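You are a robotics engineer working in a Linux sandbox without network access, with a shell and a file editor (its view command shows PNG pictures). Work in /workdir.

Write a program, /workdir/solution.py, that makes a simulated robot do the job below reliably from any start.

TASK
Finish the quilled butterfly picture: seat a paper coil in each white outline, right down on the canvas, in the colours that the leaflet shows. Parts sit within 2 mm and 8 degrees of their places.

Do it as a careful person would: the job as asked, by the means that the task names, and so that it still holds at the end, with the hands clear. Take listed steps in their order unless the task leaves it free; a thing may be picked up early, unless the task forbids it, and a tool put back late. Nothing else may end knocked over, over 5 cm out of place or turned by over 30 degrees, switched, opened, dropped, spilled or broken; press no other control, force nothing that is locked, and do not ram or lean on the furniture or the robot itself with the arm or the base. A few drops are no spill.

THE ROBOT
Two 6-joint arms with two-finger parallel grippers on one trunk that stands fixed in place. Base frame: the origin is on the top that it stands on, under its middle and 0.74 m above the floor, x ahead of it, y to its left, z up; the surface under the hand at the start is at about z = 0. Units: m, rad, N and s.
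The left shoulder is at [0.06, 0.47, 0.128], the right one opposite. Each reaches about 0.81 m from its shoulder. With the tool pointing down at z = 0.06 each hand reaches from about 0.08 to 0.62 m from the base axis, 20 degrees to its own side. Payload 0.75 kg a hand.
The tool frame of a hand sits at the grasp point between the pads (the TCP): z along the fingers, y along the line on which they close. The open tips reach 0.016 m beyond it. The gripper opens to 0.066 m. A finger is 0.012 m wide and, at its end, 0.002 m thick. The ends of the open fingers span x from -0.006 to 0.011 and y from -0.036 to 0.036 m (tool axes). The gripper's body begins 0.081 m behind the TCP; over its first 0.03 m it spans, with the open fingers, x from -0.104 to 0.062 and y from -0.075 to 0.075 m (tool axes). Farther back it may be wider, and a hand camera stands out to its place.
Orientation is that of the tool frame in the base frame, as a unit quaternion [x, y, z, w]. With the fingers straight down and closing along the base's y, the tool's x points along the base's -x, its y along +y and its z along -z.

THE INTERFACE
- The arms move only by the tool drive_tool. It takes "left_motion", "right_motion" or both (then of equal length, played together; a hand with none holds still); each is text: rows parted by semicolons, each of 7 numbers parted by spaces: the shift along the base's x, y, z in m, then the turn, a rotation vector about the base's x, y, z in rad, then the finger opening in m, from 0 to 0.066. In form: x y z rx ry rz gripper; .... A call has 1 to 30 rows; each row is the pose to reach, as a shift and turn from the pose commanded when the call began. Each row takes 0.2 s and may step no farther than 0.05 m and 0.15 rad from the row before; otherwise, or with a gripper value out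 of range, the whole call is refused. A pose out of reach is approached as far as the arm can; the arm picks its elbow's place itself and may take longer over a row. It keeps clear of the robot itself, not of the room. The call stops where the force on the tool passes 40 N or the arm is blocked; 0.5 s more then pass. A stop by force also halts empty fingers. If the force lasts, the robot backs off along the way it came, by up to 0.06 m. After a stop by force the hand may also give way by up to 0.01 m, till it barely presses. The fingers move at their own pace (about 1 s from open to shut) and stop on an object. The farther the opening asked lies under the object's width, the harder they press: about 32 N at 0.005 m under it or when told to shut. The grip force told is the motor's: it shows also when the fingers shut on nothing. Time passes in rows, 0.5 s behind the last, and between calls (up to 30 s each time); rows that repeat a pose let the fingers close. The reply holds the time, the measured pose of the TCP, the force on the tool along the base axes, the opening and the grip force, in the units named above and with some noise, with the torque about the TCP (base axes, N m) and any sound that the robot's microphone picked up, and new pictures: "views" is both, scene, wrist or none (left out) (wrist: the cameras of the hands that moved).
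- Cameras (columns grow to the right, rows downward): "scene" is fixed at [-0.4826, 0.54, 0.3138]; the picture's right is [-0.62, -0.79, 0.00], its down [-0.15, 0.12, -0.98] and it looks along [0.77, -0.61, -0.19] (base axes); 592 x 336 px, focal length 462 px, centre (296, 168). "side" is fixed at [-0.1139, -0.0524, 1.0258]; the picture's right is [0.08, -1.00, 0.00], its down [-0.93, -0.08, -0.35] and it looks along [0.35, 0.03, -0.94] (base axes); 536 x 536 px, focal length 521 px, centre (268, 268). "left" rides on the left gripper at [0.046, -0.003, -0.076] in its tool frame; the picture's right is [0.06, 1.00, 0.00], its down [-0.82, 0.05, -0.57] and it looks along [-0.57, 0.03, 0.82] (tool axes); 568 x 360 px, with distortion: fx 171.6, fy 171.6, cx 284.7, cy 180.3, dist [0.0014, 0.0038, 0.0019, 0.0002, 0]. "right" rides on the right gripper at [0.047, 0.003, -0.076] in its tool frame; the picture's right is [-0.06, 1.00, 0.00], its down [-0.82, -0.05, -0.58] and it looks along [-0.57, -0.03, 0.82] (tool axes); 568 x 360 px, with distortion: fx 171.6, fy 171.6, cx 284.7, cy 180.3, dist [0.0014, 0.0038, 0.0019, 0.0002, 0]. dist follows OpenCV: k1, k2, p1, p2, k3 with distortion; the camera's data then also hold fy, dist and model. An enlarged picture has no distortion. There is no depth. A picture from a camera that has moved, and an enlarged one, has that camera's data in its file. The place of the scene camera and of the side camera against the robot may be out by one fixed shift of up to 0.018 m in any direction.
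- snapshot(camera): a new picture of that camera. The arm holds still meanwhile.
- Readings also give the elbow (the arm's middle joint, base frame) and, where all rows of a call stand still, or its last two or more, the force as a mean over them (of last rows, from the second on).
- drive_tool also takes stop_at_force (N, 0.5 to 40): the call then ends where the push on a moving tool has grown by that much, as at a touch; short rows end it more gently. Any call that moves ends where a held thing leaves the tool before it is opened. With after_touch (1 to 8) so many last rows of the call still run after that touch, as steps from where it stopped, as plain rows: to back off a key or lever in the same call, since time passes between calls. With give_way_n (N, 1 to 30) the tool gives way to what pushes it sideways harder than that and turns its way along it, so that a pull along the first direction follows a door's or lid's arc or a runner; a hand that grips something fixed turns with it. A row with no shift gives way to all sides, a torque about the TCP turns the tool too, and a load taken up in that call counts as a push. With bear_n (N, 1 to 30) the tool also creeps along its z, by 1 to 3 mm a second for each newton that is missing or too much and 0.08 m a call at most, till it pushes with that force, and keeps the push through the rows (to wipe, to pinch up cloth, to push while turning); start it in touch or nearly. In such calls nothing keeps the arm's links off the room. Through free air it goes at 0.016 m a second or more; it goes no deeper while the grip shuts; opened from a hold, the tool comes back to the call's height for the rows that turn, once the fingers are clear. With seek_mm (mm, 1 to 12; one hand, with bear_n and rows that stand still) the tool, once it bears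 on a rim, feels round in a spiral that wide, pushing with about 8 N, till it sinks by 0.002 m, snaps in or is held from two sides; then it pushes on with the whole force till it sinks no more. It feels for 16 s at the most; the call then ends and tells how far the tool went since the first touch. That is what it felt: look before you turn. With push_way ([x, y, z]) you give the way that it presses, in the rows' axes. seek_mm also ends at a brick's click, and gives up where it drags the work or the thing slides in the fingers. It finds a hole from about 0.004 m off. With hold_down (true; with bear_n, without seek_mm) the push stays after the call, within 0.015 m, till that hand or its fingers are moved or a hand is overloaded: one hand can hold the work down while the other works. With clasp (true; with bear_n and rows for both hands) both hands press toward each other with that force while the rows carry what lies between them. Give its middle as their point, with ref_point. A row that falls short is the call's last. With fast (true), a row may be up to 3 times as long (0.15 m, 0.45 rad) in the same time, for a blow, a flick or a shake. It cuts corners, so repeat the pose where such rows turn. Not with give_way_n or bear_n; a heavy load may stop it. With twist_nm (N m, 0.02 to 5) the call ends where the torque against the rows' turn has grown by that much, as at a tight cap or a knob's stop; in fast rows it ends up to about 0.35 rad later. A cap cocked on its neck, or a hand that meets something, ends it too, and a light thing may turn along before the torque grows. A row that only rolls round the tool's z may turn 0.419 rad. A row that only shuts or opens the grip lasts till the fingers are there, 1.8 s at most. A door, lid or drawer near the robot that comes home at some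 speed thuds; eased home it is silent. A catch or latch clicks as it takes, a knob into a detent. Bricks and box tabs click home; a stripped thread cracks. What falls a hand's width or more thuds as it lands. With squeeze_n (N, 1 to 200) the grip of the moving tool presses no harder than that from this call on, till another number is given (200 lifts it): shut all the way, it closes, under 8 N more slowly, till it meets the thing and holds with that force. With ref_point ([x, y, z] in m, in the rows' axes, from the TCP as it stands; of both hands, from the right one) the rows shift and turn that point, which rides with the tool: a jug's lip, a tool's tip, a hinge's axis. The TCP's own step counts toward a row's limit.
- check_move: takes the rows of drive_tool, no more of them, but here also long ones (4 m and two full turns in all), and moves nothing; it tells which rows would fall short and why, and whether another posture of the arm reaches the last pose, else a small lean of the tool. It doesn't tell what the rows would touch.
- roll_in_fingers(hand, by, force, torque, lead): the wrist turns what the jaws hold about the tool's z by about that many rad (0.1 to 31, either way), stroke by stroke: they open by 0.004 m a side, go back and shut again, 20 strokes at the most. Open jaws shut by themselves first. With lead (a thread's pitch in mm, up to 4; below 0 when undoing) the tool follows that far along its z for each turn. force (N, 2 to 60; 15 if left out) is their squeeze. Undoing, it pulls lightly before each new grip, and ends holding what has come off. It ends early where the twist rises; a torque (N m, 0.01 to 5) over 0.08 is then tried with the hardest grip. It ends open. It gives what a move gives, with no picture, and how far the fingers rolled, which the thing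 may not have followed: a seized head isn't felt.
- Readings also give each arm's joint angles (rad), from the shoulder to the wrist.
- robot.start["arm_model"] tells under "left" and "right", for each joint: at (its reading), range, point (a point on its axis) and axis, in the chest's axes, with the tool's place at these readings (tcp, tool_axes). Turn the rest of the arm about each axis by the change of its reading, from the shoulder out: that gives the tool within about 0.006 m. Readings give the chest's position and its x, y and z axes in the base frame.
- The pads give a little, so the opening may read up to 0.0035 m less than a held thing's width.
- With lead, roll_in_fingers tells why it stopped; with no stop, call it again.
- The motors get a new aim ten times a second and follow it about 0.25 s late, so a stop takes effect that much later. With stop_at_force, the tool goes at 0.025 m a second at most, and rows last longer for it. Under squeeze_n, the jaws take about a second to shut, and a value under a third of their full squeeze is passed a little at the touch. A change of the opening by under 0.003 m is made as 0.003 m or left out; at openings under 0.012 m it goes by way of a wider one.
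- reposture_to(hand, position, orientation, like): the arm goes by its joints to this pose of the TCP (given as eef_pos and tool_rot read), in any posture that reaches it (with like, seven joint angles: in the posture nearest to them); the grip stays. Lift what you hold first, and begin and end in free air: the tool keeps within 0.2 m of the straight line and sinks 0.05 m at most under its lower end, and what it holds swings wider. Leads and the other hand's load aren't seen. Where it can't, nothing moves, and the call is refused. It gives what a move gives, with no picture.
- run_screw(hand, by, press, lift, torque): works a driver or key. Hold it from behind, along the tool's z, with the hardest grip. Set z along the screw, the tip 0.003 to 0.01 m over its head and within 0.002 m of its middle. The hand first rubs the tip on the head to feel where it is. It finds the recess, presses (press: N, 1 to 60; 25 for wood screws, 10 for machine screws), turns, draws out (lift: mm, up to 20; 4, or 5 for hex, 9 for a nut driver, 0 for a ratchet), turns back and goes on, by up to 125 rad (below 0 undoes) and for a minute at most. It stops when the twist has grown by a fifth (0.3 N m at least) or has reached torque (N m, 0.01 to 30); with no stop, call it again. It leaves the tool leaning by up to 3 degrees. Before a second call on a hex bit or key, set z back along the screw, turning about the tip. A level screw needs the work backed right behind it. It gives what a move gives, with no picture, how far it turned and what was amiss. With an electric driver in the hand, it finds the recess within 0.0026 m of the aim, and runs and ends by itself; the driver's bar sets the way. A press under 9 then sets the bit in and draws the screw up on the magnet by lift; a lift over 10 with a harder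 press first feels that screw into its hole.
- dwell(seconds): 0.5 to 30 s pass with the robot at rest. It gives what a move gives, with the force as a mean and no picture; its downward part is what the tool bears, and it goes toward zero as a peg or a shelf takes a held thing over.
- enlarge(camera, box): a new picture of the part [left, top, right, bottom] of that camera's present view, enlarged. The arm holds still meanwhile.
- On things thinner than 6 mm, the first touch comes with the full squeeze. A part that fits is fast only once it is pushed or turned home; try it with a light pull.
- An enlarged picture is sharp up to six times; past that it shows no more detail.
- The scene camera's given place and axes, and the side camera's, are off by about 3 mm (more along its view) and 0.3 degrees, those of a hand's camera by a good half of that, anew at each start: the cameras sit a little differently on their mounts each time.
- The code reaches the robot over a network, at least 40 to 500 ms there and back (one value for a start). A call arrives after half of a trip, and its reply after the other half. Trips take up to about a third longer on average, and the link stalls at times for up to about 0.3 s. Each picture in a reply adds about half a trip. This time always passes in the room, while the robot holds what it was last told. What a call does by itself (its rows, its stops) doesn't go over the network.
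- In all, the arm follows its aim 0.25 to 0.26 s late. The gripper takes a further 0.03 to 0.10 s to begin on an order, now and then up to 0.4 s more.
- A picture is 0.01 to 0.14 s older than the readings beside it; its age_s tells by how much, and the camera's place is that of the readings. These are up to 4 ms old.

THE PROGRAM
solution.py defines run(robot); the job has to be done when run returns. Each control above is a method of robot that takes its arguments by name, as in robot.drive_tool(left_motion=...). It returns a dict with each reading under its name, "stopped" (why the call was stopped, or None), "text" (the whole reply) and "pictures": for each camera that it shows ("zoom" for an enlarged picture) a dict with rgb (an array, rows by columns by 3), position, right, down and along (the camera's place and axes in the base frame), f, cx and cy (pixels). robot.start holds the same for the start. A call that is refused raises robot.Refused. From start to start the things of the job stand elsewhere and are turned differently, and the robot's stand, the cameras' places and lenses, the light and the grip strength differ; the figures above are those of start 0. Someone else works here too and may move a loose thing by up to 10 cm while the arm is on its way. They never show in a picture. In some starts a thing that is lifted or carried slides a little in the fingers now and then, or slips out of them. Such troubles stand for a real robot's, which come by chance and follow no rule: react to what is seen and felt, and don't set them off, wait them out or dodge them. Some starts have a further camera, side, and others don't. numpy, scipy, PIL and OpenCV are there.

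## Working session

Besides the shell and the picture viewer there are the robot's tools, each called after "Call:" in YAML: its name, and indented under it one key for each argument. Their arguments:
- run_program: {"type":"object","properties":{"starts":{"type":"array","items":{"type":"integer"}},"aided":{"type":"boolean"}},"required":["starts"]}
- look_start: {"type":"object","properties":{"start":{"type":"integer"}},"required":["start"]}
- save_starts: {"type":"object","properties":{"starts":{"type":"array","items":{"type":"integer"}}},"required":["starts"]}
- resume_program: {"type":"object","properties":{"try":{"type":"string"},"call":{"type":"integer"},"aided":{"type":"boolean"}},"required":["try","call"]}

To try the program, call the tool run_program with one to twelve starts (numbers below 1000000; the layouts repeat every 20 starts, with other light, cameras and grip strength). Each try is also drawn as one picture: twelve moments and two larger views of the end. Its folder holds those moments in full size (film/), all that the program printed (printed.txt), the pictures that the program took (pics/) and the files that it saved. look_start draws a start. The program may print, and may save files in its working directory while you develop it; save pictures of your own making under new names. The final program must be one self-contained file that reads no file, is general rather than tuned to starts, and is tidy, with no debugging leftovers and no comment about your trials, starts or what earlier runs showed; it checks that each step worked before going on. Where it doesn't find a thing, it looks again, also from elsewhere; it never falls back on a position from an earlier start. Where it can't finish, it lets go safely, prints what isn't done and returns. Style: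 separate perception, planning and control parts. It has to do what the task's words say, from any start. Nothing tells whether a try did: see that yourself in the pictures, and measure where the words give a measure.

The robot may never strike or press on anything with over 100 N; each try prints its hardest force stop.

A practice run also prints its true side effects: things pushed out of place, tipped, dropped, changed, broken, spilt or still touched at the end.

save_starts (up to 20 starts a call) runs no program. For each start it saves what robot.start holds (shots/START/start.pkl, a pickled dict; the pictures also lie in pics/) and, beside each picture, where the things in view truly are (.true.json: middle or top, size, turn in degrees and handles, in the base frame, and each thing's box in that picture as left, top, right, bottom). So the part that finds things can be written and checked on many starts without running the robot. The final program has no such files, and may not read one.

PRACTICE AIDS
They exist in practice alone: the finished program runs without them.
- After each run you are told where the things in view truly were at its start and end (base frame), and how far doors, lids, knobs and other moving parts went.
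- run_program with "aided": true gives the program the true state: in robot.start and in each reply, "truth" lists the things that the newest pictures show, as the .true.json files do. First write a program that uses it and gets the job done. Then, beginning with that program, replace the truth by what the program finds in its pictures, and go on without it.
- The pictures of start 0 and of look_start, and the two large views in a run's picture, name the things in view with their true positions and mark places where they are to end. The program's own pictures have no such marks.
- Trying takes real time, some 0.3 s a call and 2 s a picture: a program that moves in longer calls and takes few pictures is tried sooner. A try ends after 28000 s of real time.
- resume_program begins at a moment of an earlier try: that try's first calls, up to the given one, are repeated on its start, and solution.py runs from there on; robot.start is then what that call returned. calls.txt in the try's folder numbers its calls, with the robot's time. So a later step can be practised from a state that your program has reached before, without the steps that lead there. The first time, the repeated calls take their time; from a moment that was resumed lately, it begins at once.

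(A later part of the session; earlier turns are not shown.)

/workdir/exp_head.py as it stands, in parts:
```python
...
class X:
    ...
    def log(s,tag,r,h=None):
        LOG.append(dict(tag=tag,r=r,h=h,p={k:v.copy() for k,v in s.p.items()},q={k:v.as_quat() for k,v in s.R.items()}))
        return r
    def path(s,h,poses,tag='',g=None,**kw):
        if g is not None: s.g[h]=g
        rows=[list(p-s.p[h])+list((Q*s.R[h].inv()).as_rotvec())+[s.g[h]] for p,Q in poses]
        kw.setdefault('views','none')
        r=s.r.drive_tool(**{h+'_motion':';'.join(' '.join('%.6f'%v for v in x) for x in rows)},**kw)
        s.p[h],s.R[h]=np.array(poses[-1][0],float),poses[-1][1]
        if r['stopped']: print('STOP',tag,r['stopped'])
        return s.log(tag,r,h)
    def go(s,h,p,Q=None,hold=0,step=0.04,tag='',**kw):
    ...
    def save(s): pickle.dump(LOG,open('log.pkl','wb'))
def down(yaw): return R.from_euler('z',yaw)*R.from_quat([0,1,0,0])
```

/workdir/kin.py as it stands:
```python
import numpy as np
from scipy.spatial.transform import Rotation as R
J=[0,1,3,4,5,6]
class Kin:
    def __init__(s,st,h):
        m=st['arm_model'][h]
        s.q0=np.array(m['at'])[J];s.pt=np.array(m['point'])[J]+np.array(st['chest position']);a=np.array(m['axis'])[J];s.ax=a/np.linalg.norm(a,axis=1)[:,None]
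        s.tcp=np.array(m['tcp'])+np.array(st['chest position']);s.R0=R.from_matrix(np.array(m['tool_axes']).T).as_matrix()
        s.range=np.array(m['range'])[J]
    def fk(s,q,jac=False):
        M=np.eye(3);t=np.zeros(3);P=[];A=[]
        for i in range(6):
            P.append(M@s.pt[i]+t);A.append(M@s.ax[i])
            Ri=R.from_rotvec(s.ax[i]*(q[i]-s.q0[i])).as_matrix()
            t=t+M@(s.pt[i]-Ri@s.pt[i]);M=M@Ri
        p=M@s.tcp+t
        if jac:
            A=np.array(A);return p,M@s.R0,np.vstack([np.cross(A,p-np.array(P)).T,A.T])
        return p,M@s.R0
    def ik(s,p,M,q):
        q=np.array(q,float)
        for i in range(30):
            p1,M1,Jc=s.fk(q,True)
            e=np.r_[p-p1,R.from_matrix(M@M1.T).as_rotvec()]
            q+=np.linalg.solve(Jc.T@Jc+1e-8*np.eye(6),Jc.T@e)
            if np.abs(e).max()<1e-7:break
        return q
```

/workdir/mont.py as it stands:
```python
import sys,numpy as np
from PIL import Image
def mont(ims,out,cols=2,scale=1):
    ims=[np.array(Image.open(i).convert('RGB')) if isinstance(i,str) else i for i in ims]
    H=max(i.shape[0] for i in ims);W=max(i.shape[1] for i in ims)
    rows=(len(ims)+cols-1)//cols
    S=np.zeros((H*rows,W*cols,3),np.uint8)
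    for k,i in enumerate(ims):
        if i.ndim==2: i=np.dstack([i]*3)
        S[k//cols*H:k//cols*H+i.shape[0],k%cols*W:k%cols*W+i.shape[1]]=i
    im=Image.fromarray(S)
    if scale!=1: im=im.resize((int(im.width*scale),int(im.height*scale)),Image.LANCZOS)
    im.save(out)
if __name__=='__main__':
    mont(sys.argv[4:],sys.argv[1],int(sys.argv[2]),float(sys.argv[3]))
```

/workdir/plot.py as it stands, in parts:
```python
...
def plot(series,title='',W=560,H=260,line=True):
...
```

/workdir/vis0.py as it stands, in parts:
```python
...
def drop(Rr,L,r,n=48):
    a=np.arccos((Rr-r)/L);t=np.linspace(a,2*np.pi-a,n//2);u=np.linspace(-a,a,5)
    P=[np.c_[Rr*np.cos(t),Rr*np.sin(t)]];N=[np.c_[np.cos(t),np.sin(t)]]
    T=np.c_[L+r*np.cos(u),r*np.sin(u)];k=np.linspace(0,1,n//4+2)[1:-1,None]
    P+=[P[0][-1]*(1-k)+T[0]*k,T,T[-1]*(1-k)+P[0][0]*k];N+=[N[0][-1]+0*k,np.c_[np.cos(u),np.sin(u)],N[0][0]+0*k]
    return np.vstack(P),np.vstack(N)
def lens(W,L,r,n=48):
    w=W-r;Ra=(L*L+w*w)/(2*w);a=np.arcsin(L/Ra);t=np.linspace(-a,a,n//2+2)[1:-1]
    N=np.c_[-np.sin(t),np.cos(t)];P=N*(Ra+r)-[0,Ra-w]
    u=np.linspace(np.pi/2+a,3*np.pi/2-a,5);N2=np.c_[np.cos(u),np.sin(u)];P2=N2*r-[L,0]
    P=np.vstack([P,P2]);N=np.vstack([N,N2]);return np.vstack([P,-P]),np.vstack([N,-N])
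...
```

```bash
cd /workdir; cat > cal1.py <<'E'
from ba import *
from kin import *
V=pickle.load(open('V.pkl','rb'))
def torque(K,q):
    # unit gravity moments about each axis for masses at elbow, wrist, hand
    M=np.eye(3);t=np.zeros(3);P=[];A=[]
    for i in range(6):
        P.append(M@K.pt[i]+t);A.append(M@K.ax[i]);Ri=R.from_rotvec(K.ax[i]*(q[i]-K.q0[i])).as_matrix();t=t+M@(K.pt[i]-Ri@K.pt[i]);M=M@Ri
    tcp=M@K.tcp+t;hand=P[4]*.55+tcp*.45
    ms=[((P[1]+P[2])/2,.8,1),(P[2],.3,1),((P[2]+P[4])/2,.6,2),(hand,.9,5)]
    return np.array([sum(np.cross(c-P[i],[0,0,-9.8*m])@A[i] for c,m,j in ms if j>=i) for i in range(6)])
for d in sorted(set(v['d'] for v in V)):
  for h in('left','right'):
    W=[v for v in V if v['d']==d and v['h']==h and len(v['o']['idx'])>400 and v['o']['rms']<.4];K=Kin(W[0]['st'],h)
    D=[]
    for v in W:
        r=v['read'];c0=v['c0'];p=np.array(r[h+'_eef_pos']);M=R.from_quat(r[h+'_tool_rot']).as_matrix()
        D.append((M.T@(c0.pos+v['c']-p),R.from_matrix(M.T@c0.A)))
    mp=np.mean([a for a,b in D],0);mR=R.concatenate([b for a,b in D]).mean().as_matrix()
    Q=[];E=[];Js=[]
    for v in W:
        c0=v['c0'];M=c0.A@mR.T;p=c0.pos+v['c']-M@mp
        q=K.ik(p,M,np.array(v['read'][h+'_joint angles'])[J]);Q.append(q)
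    Q=np.array(Q);TQ=np.array([torque(K,q) for q in Q])
    def res(x,mode):
        o=[]
        for v,q,tq in zip(W,Q,TQ):
            qq=q+x[:6]+(tq*x[18:24] if mode>=1 else 0)
            if mode>=2: qq=qq+x[24:30]*np.sin(q)+x[30:36]*np.cos(q)
            p,M=K.fk(qq);cp=p+M@(mp+x[6:9]);cA=M@R.from_rotvec(x[9:12]).as_matrix()@mR
            cam=v['cam'];Rc=R.from_rotvec(x[15:18]).as_matrix()
            tp=Rc@cam.pos+v['c']+x[12:15];tA=Rc@cam.A
            # error at the point 0.1 along tool z
            lever=mR.T@(np.array([0,0,.02])-mp)
            o.append(np.r_[(cp+cA@lever-tp-tA@lever)*1e3,np.degrees(R.from_matrix(cA@tA.T).as_rotvec())])
        return np.array(o)
    pri=np.r_[[.04]*6,[.002]*3,[.003]*3,[.003,.003,.001],[1e-5,1e-5,1e-3],[.01]*6,[.02]*12]
    for mode in(0,1,2):
        s=least_squares(lambda x:np.r_[(res(x,mode)/[.5,.5,.5,.2,.2,.2]).ravel(),x/pri],np.zeros(36),x_scale=pri);x=s.x
        print(d[-7:],h,mode,len(W),'rms',res(x,mode).std(0),'off',np.degrees(x[:6]),'mnt',x[6:9]*1e3,np.degrees(x[9:12]),'cv',x[12:15]*1e3,'sag',x[18:24]*1e3 if mode else '')
    if d.endswith('t0'): print(np.c_[[v['i'] for v in W],res(x,2),Q])
E
python3 cal1.py
```

```text
_start0 left 0 22 rms [0.24 0.34 0.18 0.13 0.09 0.06] off [ 0.98  0.22 -0.95 -2.89 -0.79  1.65] mnt [-0.46  0.34  1.96] [ 0.04 -0.16 -0.01] cv [4.81 2.87 0.49] sag 
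_start0 left 1 22 rms [0.22 0.34 0.2  0.12 0.09 0.06] off [ 0.97  0.27 -0.43 -2.89 -0.77  1.63] mnt [-0.45  0.33  1.85] [ 0.04 -0.15 -0.01] cv [5.01 2.65 0.47] sag [ 0.    0.05 -3.22  0.15 -1.77  0.  ]
_start0 left 2 22 rms [0.18 0.25 0.19 0.11 0.08 0.05] off [ 0.7  -0.77 -0.54 -2.31 -0.36  1.59] mnt [-0.31  0.32  2.99] [ 0.05 -0.15 -0.01] cv [5.14 3.22 0.75] sag [ 0.    1.89 -1.62  0.34 -1.89  0.  ]
[[ 5.    0.4  -0.72  0.51  0.27  0.18 -0.12  1.12  0.67  0.66 -0.    1.82  1.12]
 [ 7.    0.06  0.1   0.2  -0.06  0.1  -0.08  1.12  0.65  0.95 -0.    1.58  1.12]
 [ 9.   -0.01 -0.    0.08 -0.09 -0.09  0.02  1.1   0.6   1.23 -0.    1.34  1.1 ]
 [11.    0.14 -0.04 -0.03 -0.02  0.05  0.03  1.17  0.56  1.37 -0.01  1.24  1.17]
 [13.    0.13  0.16 -0.07 -0.01  0.05  0.02  1.16  0.56  1.37 -0.01  1.24  1.16]
 [15.   -0.04  0.07 -0.07 -0.01  0.04  0.05  1.17  0.56  1.37 -0.01  1.24  1.17]
 [17.    0.19  0.2   0.17 -0.01 -0.01  0.03  1.17  0.53  1.43 -0.01  1.22  1.17]
 [19.   -0.06 -0.01  0.01  0.02  0.03  0.02  1.17  0.53  1.39 -0.01  1.23  1.17]
 [21.    0.11  0.03  0.09  0.03  0.02  0.05  1.17  0.53  1.37 -0.01  1.26  1.17]
 [23.    0.24 -0.06 -0.02  0.03  0.    0.05  1.17  0.53  1.37 -0.01  1.25  1.17]
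 [25.   -0.06  0.4  -0.22  0.05 -0.04 -0.01  1.3   0.62  1.18 -0.01  1.34  1.3 ]
 [27.   -0.29 -0.2   0.1  -0.05 -0.09 -0.02  1.16  0.56  1.32 -0.02  1.29  1.96]
 [29.   -0.13 -0.11 -0.09  0.03 -0.09 -0.04  1.21  0.5   1.43 -0.02  1.26  2.71]
 [33.   -0.14  0.2  -0.14 -0.06 -0.11 -0.02  1.19  0.7   1.03  0.01  1.41  0.39]
 [35.    0.11  0.27  0.07 -0.1  -0.09  0.03  1.2   0.7   1.04  0.01  1.41 -0.37]
 [37.   -0.22  0.27 -0.21 -0.04  0.1  -0.12  1.26  0.83  0.56  0.01  1.76 -0.31]
 [39.    0.1   0.32  0.03 -0.27  0.06  0.03  1.25  0.71  1.09  0.02  1.41 -1.04]
 [41.    0.1   0.09 -0.25 -0.11 -0.1   0.02  1.22  0.58  1.3   0.01  1.33 -1.89]
 [43.   -0.4  -0.19  0.01  0.08  0.01 -0.03  1.21  0.53  1.12  0.01  1.56 -1.89]
 [45.   -0.01 -0.08 -0.4  -0.03 -0.19  0.    1.19  0.45  1.51 -0.    1.25 -2.7 ]
 [47.   -0.03 -0.21  0.16  0.24  0.04  0.04  1.19  0.45  1.39  0.02  1.33 -0.81]
 [49.   -0.04 -0.39  0.27  0.11  0.01  0.02  1.06  0.43  1.37 -0.    1.37  1.05]]
_start0 right 0 6 rms [0.98 0.7  0.4  0.48 0.35 0.03] off [-0.05 -0.51  1.36 -0.61  0.4   3.34] mnt [-1.16  0.35 -0.03] [ 0.31 -0.2   0.02] cv [-4.63 -5.47 -0.05] sag 
_start0 right 1 6 rms [0.98 0.69 0.4  0.48 0.35 0.03] off [-0.03 -0.94  1.   -0.61  0.38  3.37] mnt [-1.17  0.39 -0.02] [ 0.3  -0.2   0.02] cv [-4.88 -5.55 -0.05] sag [ 0.    0.98  2.2  -0.38  1.08 -0.  ]
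_start0 right 2 6 rms [0.89 0.63 0.34 0.44 0.38 0.05] off [ 0.35 -0.65  0.19 -0.5   0.24  3.39] mnt [-1.29  0.36 -1.81] [ 0.28 -0.2   0.02] cv [-4.   -3.11 -0.49] sag [ 0.    1.97  3.32 -0.32  0.61  0.  ]
[[53.    1.39 -0.86 -0.19  0.41  0.61  0.03  1.06  0.37  1.14 -0.    1.62  1.06]
 [55.   -0.32 -0.74  0.62  0.81  0.33  0.05  1.06  0.38  1.32 -0.    1.43  1.06]
 [73.    0.72  0.2  -0.08 -0.3  -0.32 -0.09  1.27  0.41  1.52 -0.    1.21  1.27]
 [79.   -0.72  0.94 -0.44 -0.41 -0.17  0.02  1.13  0.35  1.44 -0.02  1.35  1.93]
 [81.   -1.28  0.4  -0.18 -0.22 -0.47  0.    1.14  0.48  1.41  0.01  1.26  0.34]
 [89.    0.09 -0.03  0.15 -0.14 -0.16  0.03  1.17  0.38  1.61  0.01  1.21 -1.93]]
start10 left 0 22 rms [0.54 0.24 0.32 0.13 0.31 0.05] off [ 0.09  0.28 -0.74  0.1   0.22  3.84] mnt [ 2.23 -0.68 -0.82] [ 0.03 -0.25 -0.02] cv [-0.07 -2.18 -0.15] sag 
start10 left 1 22 rms [0.53 0.25 0.34 0.12 0.31 0.05] off [ 0.07  0.68 -0.85  0.1   0.2   3.83] mnt [ 2.23 -0.68 -1.32] [ 0.03 -0.25 -0.02] cv [ 0.35 -2.68 -0.28] sag [ 0.   -0.56 -0.18  0.74 -3.9   0.  ]
start10 left 2 22 rms [0.46 0.22 0.21 0.1  0.31 0.05] off [ 0.01 -0.37  0.02  0.08  0.42  3.78] mnt [ 2.35 -0.67  0.56] [ 0.05 -0.25 -0.02] cv [ 0.39 -1.93  0.16] sag [-0.    1.15  1.22  1.28 -3.89  0.  ]
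start10 right 0 5 rms [0.53 0.51 0.42 0.37 0.17 0.04] off [-0.33 -0.63  0.9   0.81  0.11 -0.86] mnt [ 2.79  1.42 -2.32] [ 0.07 -0.27 -0.01] cv [-2.82 -1.73 -0.58] sag 
start10 right 1 5 rms [0.53 0.5  0.22 0.34 0.17 0.04] off [-0.33 -1.97  1.98  0.82  0.11 -0.86] mnt [ 2.86  1.37 -1.75] [ 0.07 -0.28 -0.01] cv [-3.14 -2.27 -0.42] sag [-0.    2.4  -4.62 -0.6   0.81 -0.  ]
start10 right 2 5 rms [0.55 0.48 0.07 0.24 0.21 0.03] off [-0.11 -0.38  1.47  0.66 -0.07 -0.92] mnt [ 2.83  1.36 -1.89] [ 0.04 -0.32 -0.01] cv [-3.57 -3.79 -0.46] sag [ 0.   -1.54  2.26 -0.42 -0.41  0.  ]
start19 left 0 21 rms [0.35 0.21 0.21 0.15 0.15 0.03] off [-0.77 -0.27  0.12  2.18  0.33  2.01] mnt [-0.13 -0.8   0.43] [-0.01 -0.2  -0.01] cv [-1.41 -1.79  0.19] sag 
start19 left 1 21 rms [0.35 0.19 0.2  0.15 0.15 0.02] off [-0.75 -0.68  0.35  2.18  0.38  2.03] mnt [-0.12 -0.79  1.05] [-0.01 -0.2  -0.01] cv [-1.79 -1.37  0.37] sag [-0.    0.56 -0.67 -0.21 -0.29  0.  ]
start19 left 2 21 rms [0.35 0.18 0.17 0.14 0.15 0.02] off [-0.44 -1.01  0.15  1.74  0.82  2.02] mnt [-0.1  -0.78  1.76] [ 0.   -0.2  -0.01] cv [-1.66 -1.32  0.53] sag [ 0.    1.55  0.74 -0.05 -0.44  0.  ]
start19 right 0 15 rms [0.22 0.43 0.3  0.3  0.07 0.05] off [ 0.5  -0.13  0.5  -1.54  0.2  -0.5 ] mnt [ 1.9   1.07 -2.29] [ 0.14  0.09 -0.01] cv [-2.03 -1.71 -0.56] sag 
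start19 right 1 15 rms [0.23 0.41 0.3  0.28 0.08 0.05] off [ 0.47  0.45 -0.34 -1.55  0.05 -0.52] mnt [ 1.86  1.08 -3.06] [ 0.12  0.1  -0.01] cv [-1.75 -1.62 -0.79] sag [ 0.   -1.23  4.72  0.6   0.85  0.  ]
start19 right 2 15 rms [0.18 0.46 0.27 0.21 0.11 0.05] off [ 0.49  0.12  1.33 -1.23 -0.27 -0.49] mnt [ 1.91  1.07 -4.26] [ 0.14  0.08 -0.01] cv [-2.52 -2.65 -1.05] sag [-0.   -0.98 -0.74  0.27  1.09  0.  ]
```

```bash
cd /workdir
(cat exp_head.py kin.py; cat <<'E'
def run(robot):
    x=X(robot);rng=np.random.default_rng(1)
    band=np.array([3.5,17,10,5,6,3.5])*1e-3
    try:
        for h,sg in(('left',1),('right',-1)):
            x.R[h]=down(0)
            x.go(h,[0.22,0.3*sg,0.22],down(0))
        for h,P in (('left',[(0.25,0.02,0.07),(0.2,0.3,0.07)]),('right',[(0.35,-0.02,0.07)])):
            K=Kin(robot.start,h)
            for p in P:
                r=x.go(h,p,down(0),tag='go')
                for i in range(70):
                    q=K.ik(np.array(r[h+'_eef_pos']),R.from_quat(r[h+'_tool_rot']).as_matrix(),np.array(r[h+'_joint angles'])[J])
                    qh=K.ik(np.array(p),down(0).as_matrix(),q)
                    u=np.where(rng.random(6)<.5+np.clip((qh-q)/.04,-.5,.5),1,-1)*(rng.random(6)<.8)
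                    qc=q+u*(band*rng.uniform(.6,1.3,6)+rng.uniform(0,.006,6))
                    pc,Mc=K.fk(qc)
                    r=x.path(h,[(pc,R.from_matrix(Mc))],'push',views='wrist')
                    for v in r['pictures'].values(): v['rgb']=None
            x.go(h,[0.22,0.3*np.sign(K.pt[0][1]),0.22],down(0))
    finally: x.save()
E
) > solution.py
```

```text
(no output)
```

Call:
run_program:
  starts: [0,3]

```text
start 0: the program ran to its end; ended at 220 s after 217 calls; force stops 0; side effects: none; picture: runs/005_start0/film.png
truly, at the start (base frame, m): round coil middle [0.237, 0.167, 0.008], turned 118.0 degrees; petal coil middle [0.256, 0.286, 0.008], turned 100.0 degrees; petal coil middle [0.184, 0.288, 0.008], turned -119.0 degrees; petal coil middle [0.047, -0.233, 0.008], turned -14.0 degrees; petal coil middle [0.186, 0.165, 0.008], turned 78.0 degrees; petal coil middle [0.206, -0.303, 0.008], turned 108.0 degrees; petal coil middle [0.246, 0.226, 0.008], turned 13.0 degrees; leaf coil middle [0.321, -0.228, 0.008], turned 139.0 degrees; leaf coil middle [0.421, -0.365, 0.008], turned -98.0 degrees; wing coil middle [0.148, -0.245, 0.008], turned 134.0 degrees; wing coil middle [0.135, -0.35, 0.008], turned 63.0 degrees; leaflet middle [0.531, -0.031, 0.133], turned -86.0 degrees; outlined canvas middle [0.23, -0.03, 0.011], turned -90.0 degrees; dye tub middle [0.66, 0.27, 0.027], turned -105.0 degrees
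truly, at the end (base frame, m): round coil middle [0.237, 0.167, 0.008], turned 118.0 degrees; petal coil middle [0.256, 0.286, 0.008], turned 100.0 degrees; petal coil middle [0.156, 0.367, 0.008], turned -111.0 degrees; petal coil middle [0.047, -0.233, 0.008], turned -14.0 degrees; petal coil middle [0.186, 0.165, 0.008], turned 78.0 degrees; petal coil middle [0.206, -0.303, 0.008], turned 108.0 degrees; petal coil middle [0.246, 0.226, 0.008], turned 13.0 degrees; leaf coil middle [0.321, -0.228, 0.008], turned 139.0 degrees; leaf coil middle [0.421, -0.365, 0.008], turned -98.0 degrees; wing coil middle [0.148, -0.245, 0.008], turned 134.0 degrees; wing coil middle [0.135, -0.35, 0.008], turned 63.0 degrees; outlined canvas middle [0.229, -0.031, 0.011], turned -90.0 degrees; leaflet middle [0.531, -0.031, 0.133], turned -86.0 degrees

start 3: the program ran to its end; ended at 184 s after 217 calls; force stops 0; side effects: none; picture: runs/005_start3/film.png
truly, at the start (base frame, m): round coil middle [0.183, 0.195, 0.008], turned -7.0 degrees; petal coil middle [0.402, 0.251, 0.008], turned 3.0 degrees; petal coil middle [0.296, 0.334, 0.008], turned -133.0 degrees; petal coil middle [0.25, -0.192, 0.008], turned 91.0 degrees; petal coil middle [0.098, 0.188, 0.008], turned 58.0 degrees; petal coil middle [0.198, -0.271, 0.008], turned -69.0 degrees; petal coil middle [0.482, 0.113, 0.008], turned 85.0 degrees; leaf coil middle [0.47, -0.23, 0.008], turned -143.0 degrees; leaf coil middle [0.403, -0.388, 0.008], turned 130.0 degrees; wing coil middle [0.367, -0.172, 0.008], turned 161.0 degrees; wing coil middle [0.099, -0.22, 0.008], turned 34.0 degrees; outlined canvas middle [0.28, 0.02, 0.011], turned -90.0 degrees; leaflet middle [0.621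, -0.04, 0.133], turned -90.0 degrees; dye tub middle [0.71, 0.32, 0.027], turned -105.0 degrees
truly, at the end (base frame, m): round coil middle [0.183, 0.195, 0.008], turned -7.0 degrees; petal coil middle [0.402, 0.251, 0.008], turned 3.0 degrees; petal coil middle [0.296, 0.334, 0.008], turned -133.0 degrees; petal coil middle [0.25, -0.192, 0.008], turned 91.0 degrees; petal coil middle [0.098, 0.188, 0.008], turned 58.0 degrees; petal coil middle [0.198, -0.271, 0.008], turned -69.0 degrees; petal coil middle [0.482, 0.113, 0.008], turned 85.0 degrees; leaf coil middle [0.47, -0.23, 0.008], turned -143.0 degrees; leaf coil middle [0.403, -0.388, 0.008], turned 130.0 degrees; wing coil middle [0.367, -0.172, 0.008], turned 161.0 degrees; wing coil middle [0.099, -0.22, 0.008], turned 34.0 degrees; outlined canvas middle [0.279, 0.022, 0.016], turned -90.0 degrees
```

```bash
cd /workdir; cat > an2.py <<'E'
import pickle,sys,numpy as np,glob
from kin import *;from plot import plot;from mont import mont
def load(d):
    L=pickle.load(open(d+'/log.pkl','rb'));out=[];seg=-1
    Ks={h:Kin(L[0]['r'],h) for h in('left','right')};mR={}
    for h in Ks:
        E=[e['r'] for e in L if e['tag']=='push' and e['h']==h]
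        A=lambda r:np.array([r['pictures'][h][k] for k in('right','down','along')]).T
        mR[h]=R.concatenate([R.from_matrix(R.from_quat(r[h+'_tool_rot']).as_matrix().T@A(r)) for r in E]).mean().as_matrix()
    for e in L:
        if e['tag']=='go': seg+=1
        if e['tag']!='push':continue
        h=e['h'];K=Ks[h];r=e['r'];q=np.array(r[h+'_joint angles'])[J]
        A=R.from_matrix(np.array([r['pictures'][h][k] for k in('right','down','along')]).T).as_matrix()
        m=K.ik(np.array(r[h+'_eef_pos']),A@mR[h].T,q);c=K.ik(e['p'][h],R.from_quat(e['q'][h]).as_matrix(),q)
        tau=K.fk(m,True)[2].T@np.r_[r[h+'_force'],r[h+'_ft_torque']]
        out.append(np.r_[seg,r['time'],c,m,q,tau])
    return np.array(out)
if __name__=='__main__':
  ims=[]
  for d in sys.argv[1:]:
    D=load(d);print((D[:,8:14]-D[:,14:20]).std(0))
    for j in range(6):
        S=[]
        for s in range(3):
            E=D[D[:,0]==s];S.append(((E[1:,2+j]-E[:-1,8+j])*1e3,(E[1:,8+j]-E[:-1,8+j])*1e3))
        ims.append(plot(S,f'{d} j{j}: move vs push',line=False,W=520,H=300))
  mont(ims,'v/a.png',3)
E
python3 an2.py runs/005_start0 runs/005_start3
```

```text
[0.00067289 0.00067216 0.00086375 0.00061686 0.00071785 0.00071083]
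[0.00076336 0.00072121 0.00093181 0.00057892 0.00073348 0.00073707]
```

View /workdir/v/a.png

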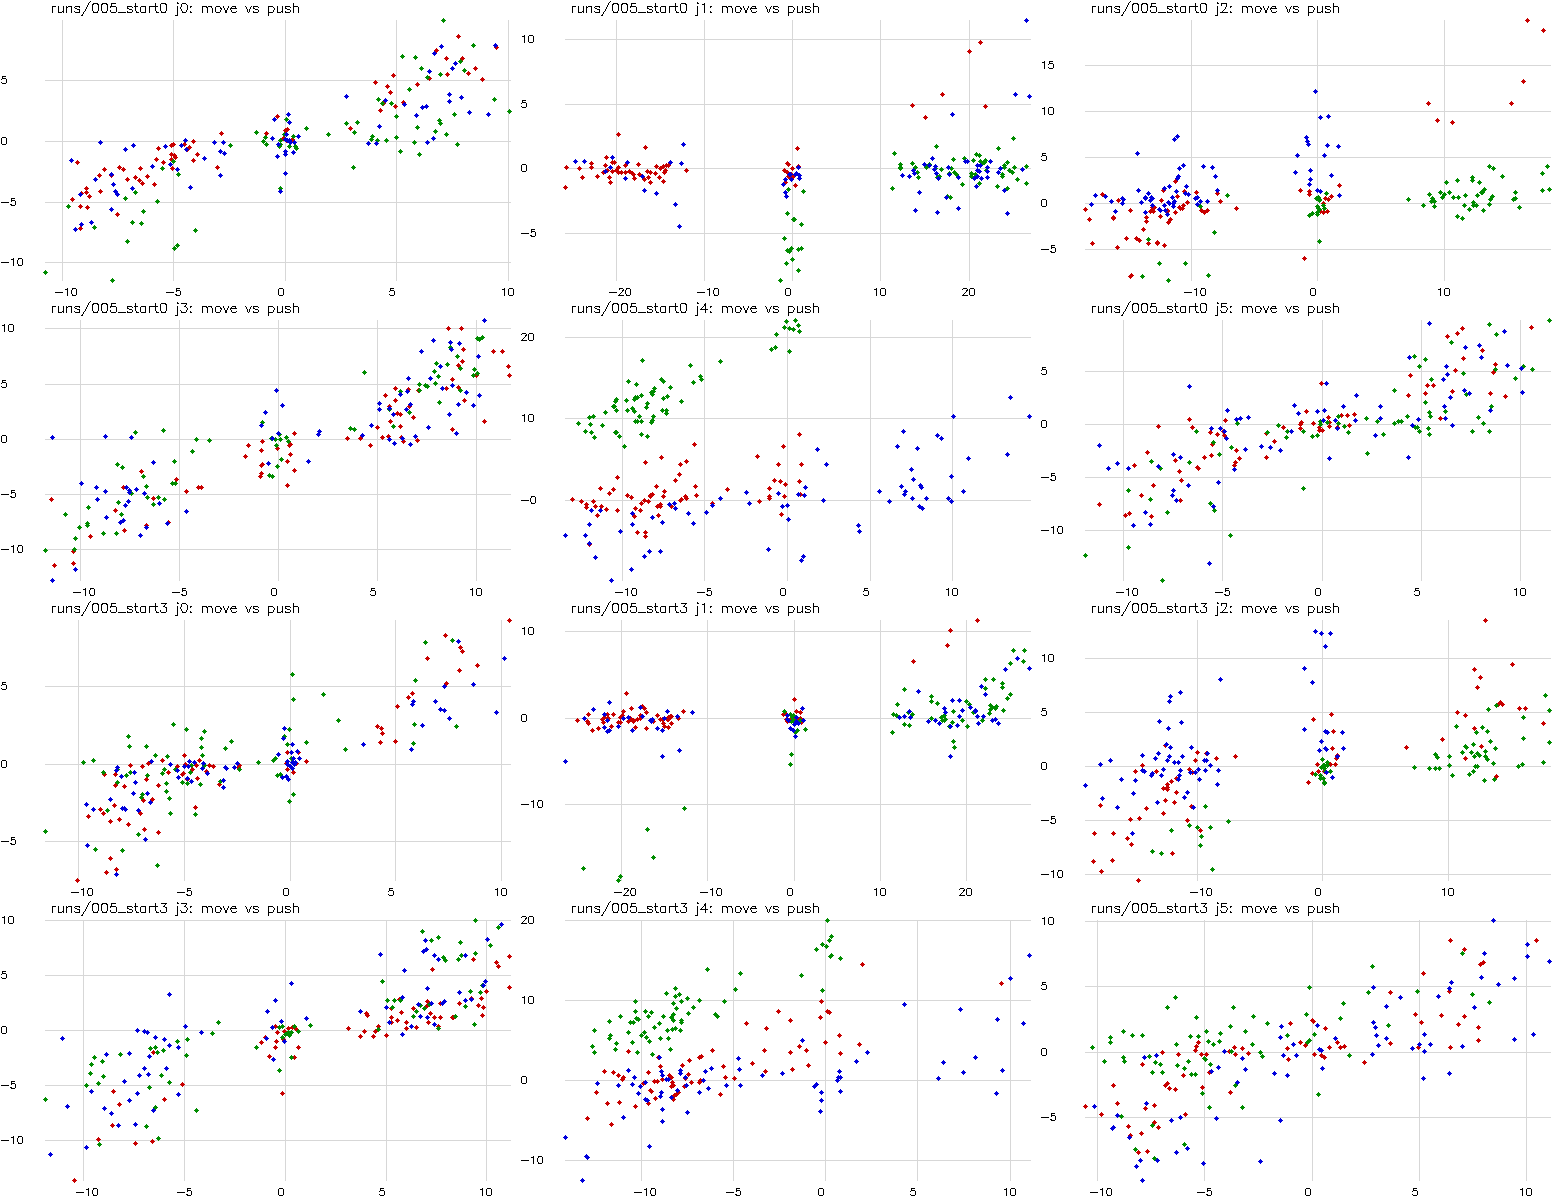

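```bash
cd /workdir; cat > an3.py <<'E'
from an2 import *
ims=[]
D=load(sys.argv[1])
for j in range(6):
    ims.append(plot([((D[D[:,0]==s,2+j]-D[D[:,0]==s,8+j])*1e3,D[D[:,0]==s,20+j]) for s in range(3)],f'j{j}: tau vs cmd-meas',line=False,W=520,H=260))
for j in range(6):
    n=np.arange(len(D));ref=np.array([D[D[:,0]==s,8+j][0] for s in D[:,0]])
    ims.append(plot([(n,(D[:,2+j]-D[:,8+j])*1e3),(n,np.clip((D[:,8+j]-ref)*1e3,-60,60))],f'j{j}: cmd-meas, meas',W=520,H=260))
mont(ims,'v/a.png',3)
E
python3 an3.py runs/005_start0
```

```text
(no output)
```

View /workdir/v/a.png

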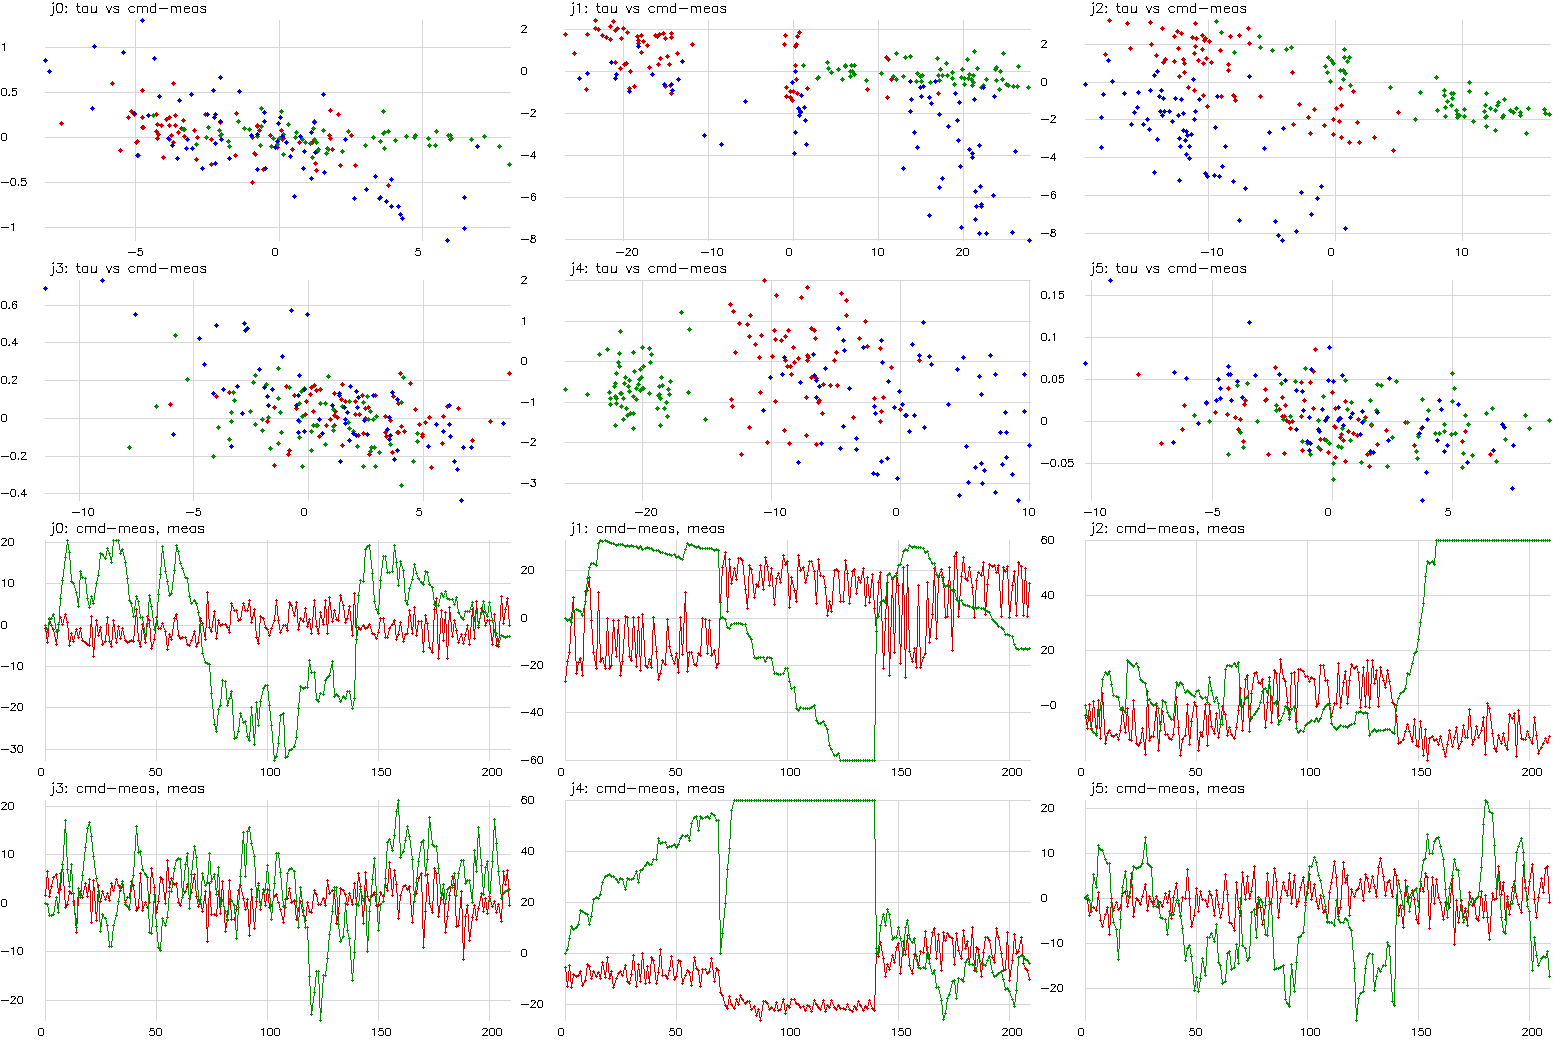

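```bash
cd /workdir; (cat exp_head.py kin.py; cat <<'E'
def run(robot):
    x=X(robot);rng=np.random.default_rng(1)
    band=np.array([3.5,19,11,4,6,3.5])*1e-3
    try:
        r=robot.check_move(left_motion='0 0 0 0 0 0 0.066; 0.5 -0.3 0 0 0 0 0.066; -0.3 -0.1 -0.2 0 0 0 0.066');print(r)
        r=robot.check_move(left_motion='0 0 0 0 0 0 0.066');print(r)
        for h,sg in(('left',1),('right',-1)):
            p=[0.22,0.3*sg,0.22]
            r=robot.reposture_to(hand=h,position=p,orientation=[0,1,0,0]);print(r['text'])
            x.p[h]=np.array(p);x.R[h]=down(0)
        for h,P in (('left',[(0.25,0.02,0.08),(0.2,0.3,0.08)]),('right',[(0.35,-0.02,0.08)])):
            K=Kin(robot.start,h)
            for p in P:
                r=x.go(h,p,down(0),tag='go')
                qh=K.ik(np.array(p),down(0).as_matrix(),np.array(r[h+'_joint angles'])[J])
                s=np.zeros(6);u=np.ones(6)
                for i in range(60):
                    flip=(rng.random(6)<.15)|(s*u>.012);u=np.where(flip,-u,u)
                    s+=u*rng.uniform(0,.005,6)
                    pc,Mc=K.fk(qh+s+u*band)
                    r=x.path(h,[(pc,R.from_matrix(Mc))],'push',views='wrist')
                    for v in r['pictures'].values(): v['rgb']=None
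            x.go(h,[0.22,0.3*np.sign(K.pt[0][1]),0.22],down(0))
    finally: x.save()
E
) > solution.py
```

```text
(no output)
```

Call:
run_program:
  starts: [0]

```text
start 0: the program ran to its end; ended at 191 s after 189 calls; force stops 0; side effects: none; picture: runs/006_start0/film.png
truly, at the start (base frame, m): round coil middle [0.237, 0.167, 0.008], turned 118.0 degrees; petal coil middle [0.256, 0.286, 0.008], turned 100.0 degrees; petal coil middle [0.184, 0.288, 0.008], turned -119.0 degrees; petal coil middle [0.047, -0.233, 0.008], turned -14.0 degrees; petal coil middle [0.186, 0.165, 0.008], turned 78.0 degrees; petal coil middle [0.206, -0.303, 0.008], turned 108.0 degrees; petal coil middle [0.246, 0.226, 0.008], turned 13.0 degrees; leaf coil middle [0.321, -0.228, 0.008], turned 139.0 degrees; leaf coil middle [0.421, -0.365, 0.008], turned -98.0 degrees; wing coil middle [0.148, -0.245, 0.008], turned 134.0 degrees; wing coil middle [0.135, -0.35, 0.008], turned 63.0 degrees; leaflet middle [0.531, -0.031, 0.133], turned -86.0 degrees; outlined canvas middle [0.23, -0.03, 0.011], turned -90.0 degrees; dye tub middle [0.66, 0.27, 0.027], turned -105.0 degrees
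truly, at the end (base frame, m): round coil middle [0.237, 0.167, 0.008], turned 118.0 degrees; petal coil middle [0.256, 0.286, 0.008], turned 100.0 degrees; petal coil middle [0.184, 0.288, 0.008], turned -119.0 degrees; petal coil middle [0.047, -0.233, 0.008], turned -14.0 degrees; petal coil middle [0.186, 0.165, 0.008], turned 78.0 degrees; petal coil middle [0.206, -0.303, 0.008], turned 108.0 degrees; petal coil middle [0.246, 0.226, 0.008], turned 13.0 degrees; leaf coil middle [0.321, -0.228, 0.008], turned 139.0 degrees; leaf coil middle [0.421, -0.365, 0.008], turned -98.0 degrees; wing coil middle [0.148, -0.245, 0.008], turned 134.0 degrees; wing coil middle [0.135, -0.35, 0.008], turned 63.0 degrees; outlined canvas middle [0.23, -0.03, 0.011], turned -90.0 degrees; leaflet middle [0.531, -0.031, 0.133], turned -86.0 degrees
{'stopped': None, 'text': 'left hand would fall short: row 2, 3 (row 2: the arm is stretched; short by 0.469 m and 0.0 rad; no clear posture reaches the last pose from here)', 'left hand would fall short': 'row 2, 3 (row 2: the arm is stretched; short by 0.469 m and 0.0 rad; no clear posture reaches the last pose from here)', 'pictures': {}}
{'stopped': None, 'text': 'every row is in reach', 'every row is in reach': '', 'pictures': {}}
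time: 2.0
left_eef_pos: [0.221, 0.2986, 0.2162]
left_tool_rot: [0.0, 1.0, 0.008, -0.006]
left_force: [4.3, -5.5, 4.4]
left_ft_torque: [0.18, 0.12, 0.05]
left_finger_gap: 0.0659
left_grip_force: 0.1
left_joint angles: [0.819, -0.394, 0.0, 2.005, 0.0, 1.552, 0.817]
left_elbow: [0.0191, 0.5139, 0.428]
right_eef_pos: [0.3325, -0.1221, 0.2544]
right_tool_rot: [-0.001, 1.0, -0.004, -0.003]
right_force: [2.3, 3.0, 2.7]
right_ft_torque: [-0.14, 0.12, -0.01]
right_finger_gap: 0.0659
right_grip_force: 0.0
right_joint angles: [0.906, 0.316, 0.0, 1.056, 0.0, 1.782, 0.904]
right_elbow: [0.152, -0.3522, 0.395]
chest position: [0.0, 0.0, 0.1281]
chest axes: [[1.0, 0.0, 0.0], [0.0, 1.0, 0.0], [0.0, 0.0, 1.0]]
time: 3.9
left_eef_pos: [0.2206, 0.2993, 0.2157]
left_tool_rot: [0.0, 1.0, 0.008, -0.007]
left_force: [3.3, -4.4, 3.4]
left_ft_torque: [0.17, 0.1, 0.01]
left_finger_gap: 0.0659
left_grip_force: 0.1
left_joint angles: [0.817, -0.396, 0.0, 2.009, 0.0, 1.552, 0.815]
left_elbow: [0.018, 0.515, 0.4279]
right_eef_pos: [0.2215, -0.2983, 0.2155]
right_tool_rot: [-0.001, 1.0, -0.008, -0.008]
right_force: [4.6, 5.7, 4.2]
right_ft_torque: [-0.19, 0.11, 0.0]
right_finger_gap: 0.0659
right_grip_force: 0.1
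right_joint angles: [0.815, -0.393, 0.0, 2.005, 0.0, 1.55, 0.813]
right_elbow: [0.0189, -0.5131, 0.428]
chest position: [0.0, 0.0, 0.1281]
chest axes: [[1.0, 0.0, 0.0], [0.0, 1.0, 0.0], [0.0, 0.0, 1.0]]
```

```bash
cd /workdir; head -c 2500 runs/006_start0/printed.txt; cat > an3.py <<'E'
from an2 import *
ims=[]
D=load(sys.argv[1])
for j in range(6):
    n=np.arange(len(D));ref=np.array([D[D[:,0]==s,2+j].mean() for s in D[:,0]])
    ims.append(plot([(n,(D[:,2+j]-ref)*1e3),(n,(D[:,8+j]-ref)*1e3),(n,(D[:,2+j]-D[:,8+j])*1e3)],f'j{j}: cmd, meas, diff',W=1500,H=240))
mont(ims,'v/a.png',1)
E
python3 an3.py runs/006_start0
```

```text
{'stopped': None, 'text': 'left hand would fall short: row 2, 3 (row 2: the arm is stretched; short by 0.469 m and 0.0 rad; no clear posture reaches the last pose from here)', 'left hand would fall short': 'row 2, 3 (row 2: the arm is stretched; short by 0.469 m and 0.0 rad; no clear posture reaches the last pose from here)', 'pictures': {}}
{'stopped': None, 'text': 'every row is in reach', 'every row is in reach': '', 'pictures': {}}
time: 2.0
left_eef_pos: [0.221, 0.2986, 0.2162]
left_tool_rot: [0.0, 1.0, 0.008, -0.006]
left_force: [4.3, -5.5, 4.4]
left_ft_torque: [0.18, 0.12, 0.05]
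left_finger_gap: 0.0659
left_grip_force: 0.1
left_joint angles: [0.819, -0.394, 0.0, 2.005, 0.0, 1.552, 0.817]
left_elbow: [0.0191, 0.5139, 0.428]
right_eef_pos: [0.3325, -0.1221, 0.2544]
right_tool_rot: [-0.001, 1.0, -0.004, -0.003]
right_force: [2.3, 3.0, 2.7]
right_ft_torque: [-0.14, 0.12, -0.01]
right_finger_gap: 0.0659
right_grip_force: 0.0
right_joint angles: [0.906, 0.316, 0.0, 1.056, 0.0, 1.782, 0.904]
right_elbow: [0.152, -0.3522, 0.395]
chest position: [0.0, 0.0, 0.1281]
chest axes: [[1.0, 0.0, 0.0], [0.0, 1.0, 0.0], [0.0, 0.0, 1.0]]
time: 3.9
left_eef_pos: [0.2206, 0.2993, 0.2157]
left_tool_rot: [0.0, 1.0, 0.008, -0.007]
left_force: [3.3, -4.4, 3.4]
left_ft_torque: [0.17, 0.1, 0.01]
left_finger_gap: 0.0659
left_grip_force: 0.1
left_joint angles: [0.817, -0.396, 0.0, 2.009, 0.0, 1.552, 0.815]
left_elbow: [0.018, 0.515, 0.4279]
right_eef_pos: [0.2215, -0.2983, 0.2155]
right_tool_rot: [-0.001, 1.0, -0.008, -0.008]
right_force: [4.6, 5.7, 4.2]
right_ft_torque: [-0.19, 0.11, 0.0]
right_finger_gap: 0.0659
right_grip_force: 0.1
right_joint angles: [0.815, -0.393, 0.0, 2.005, 0.0, 1.55, 0.813]
right_elbow: [0.0189, -0.5131, 0.428]
chest position: [0.0, 0.0, 0.1281]
chest axes: [[1.0, 0.0, 0.0], [0.0, 1.0, 0.0], [0.0, 0.0, 1.0]]
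```

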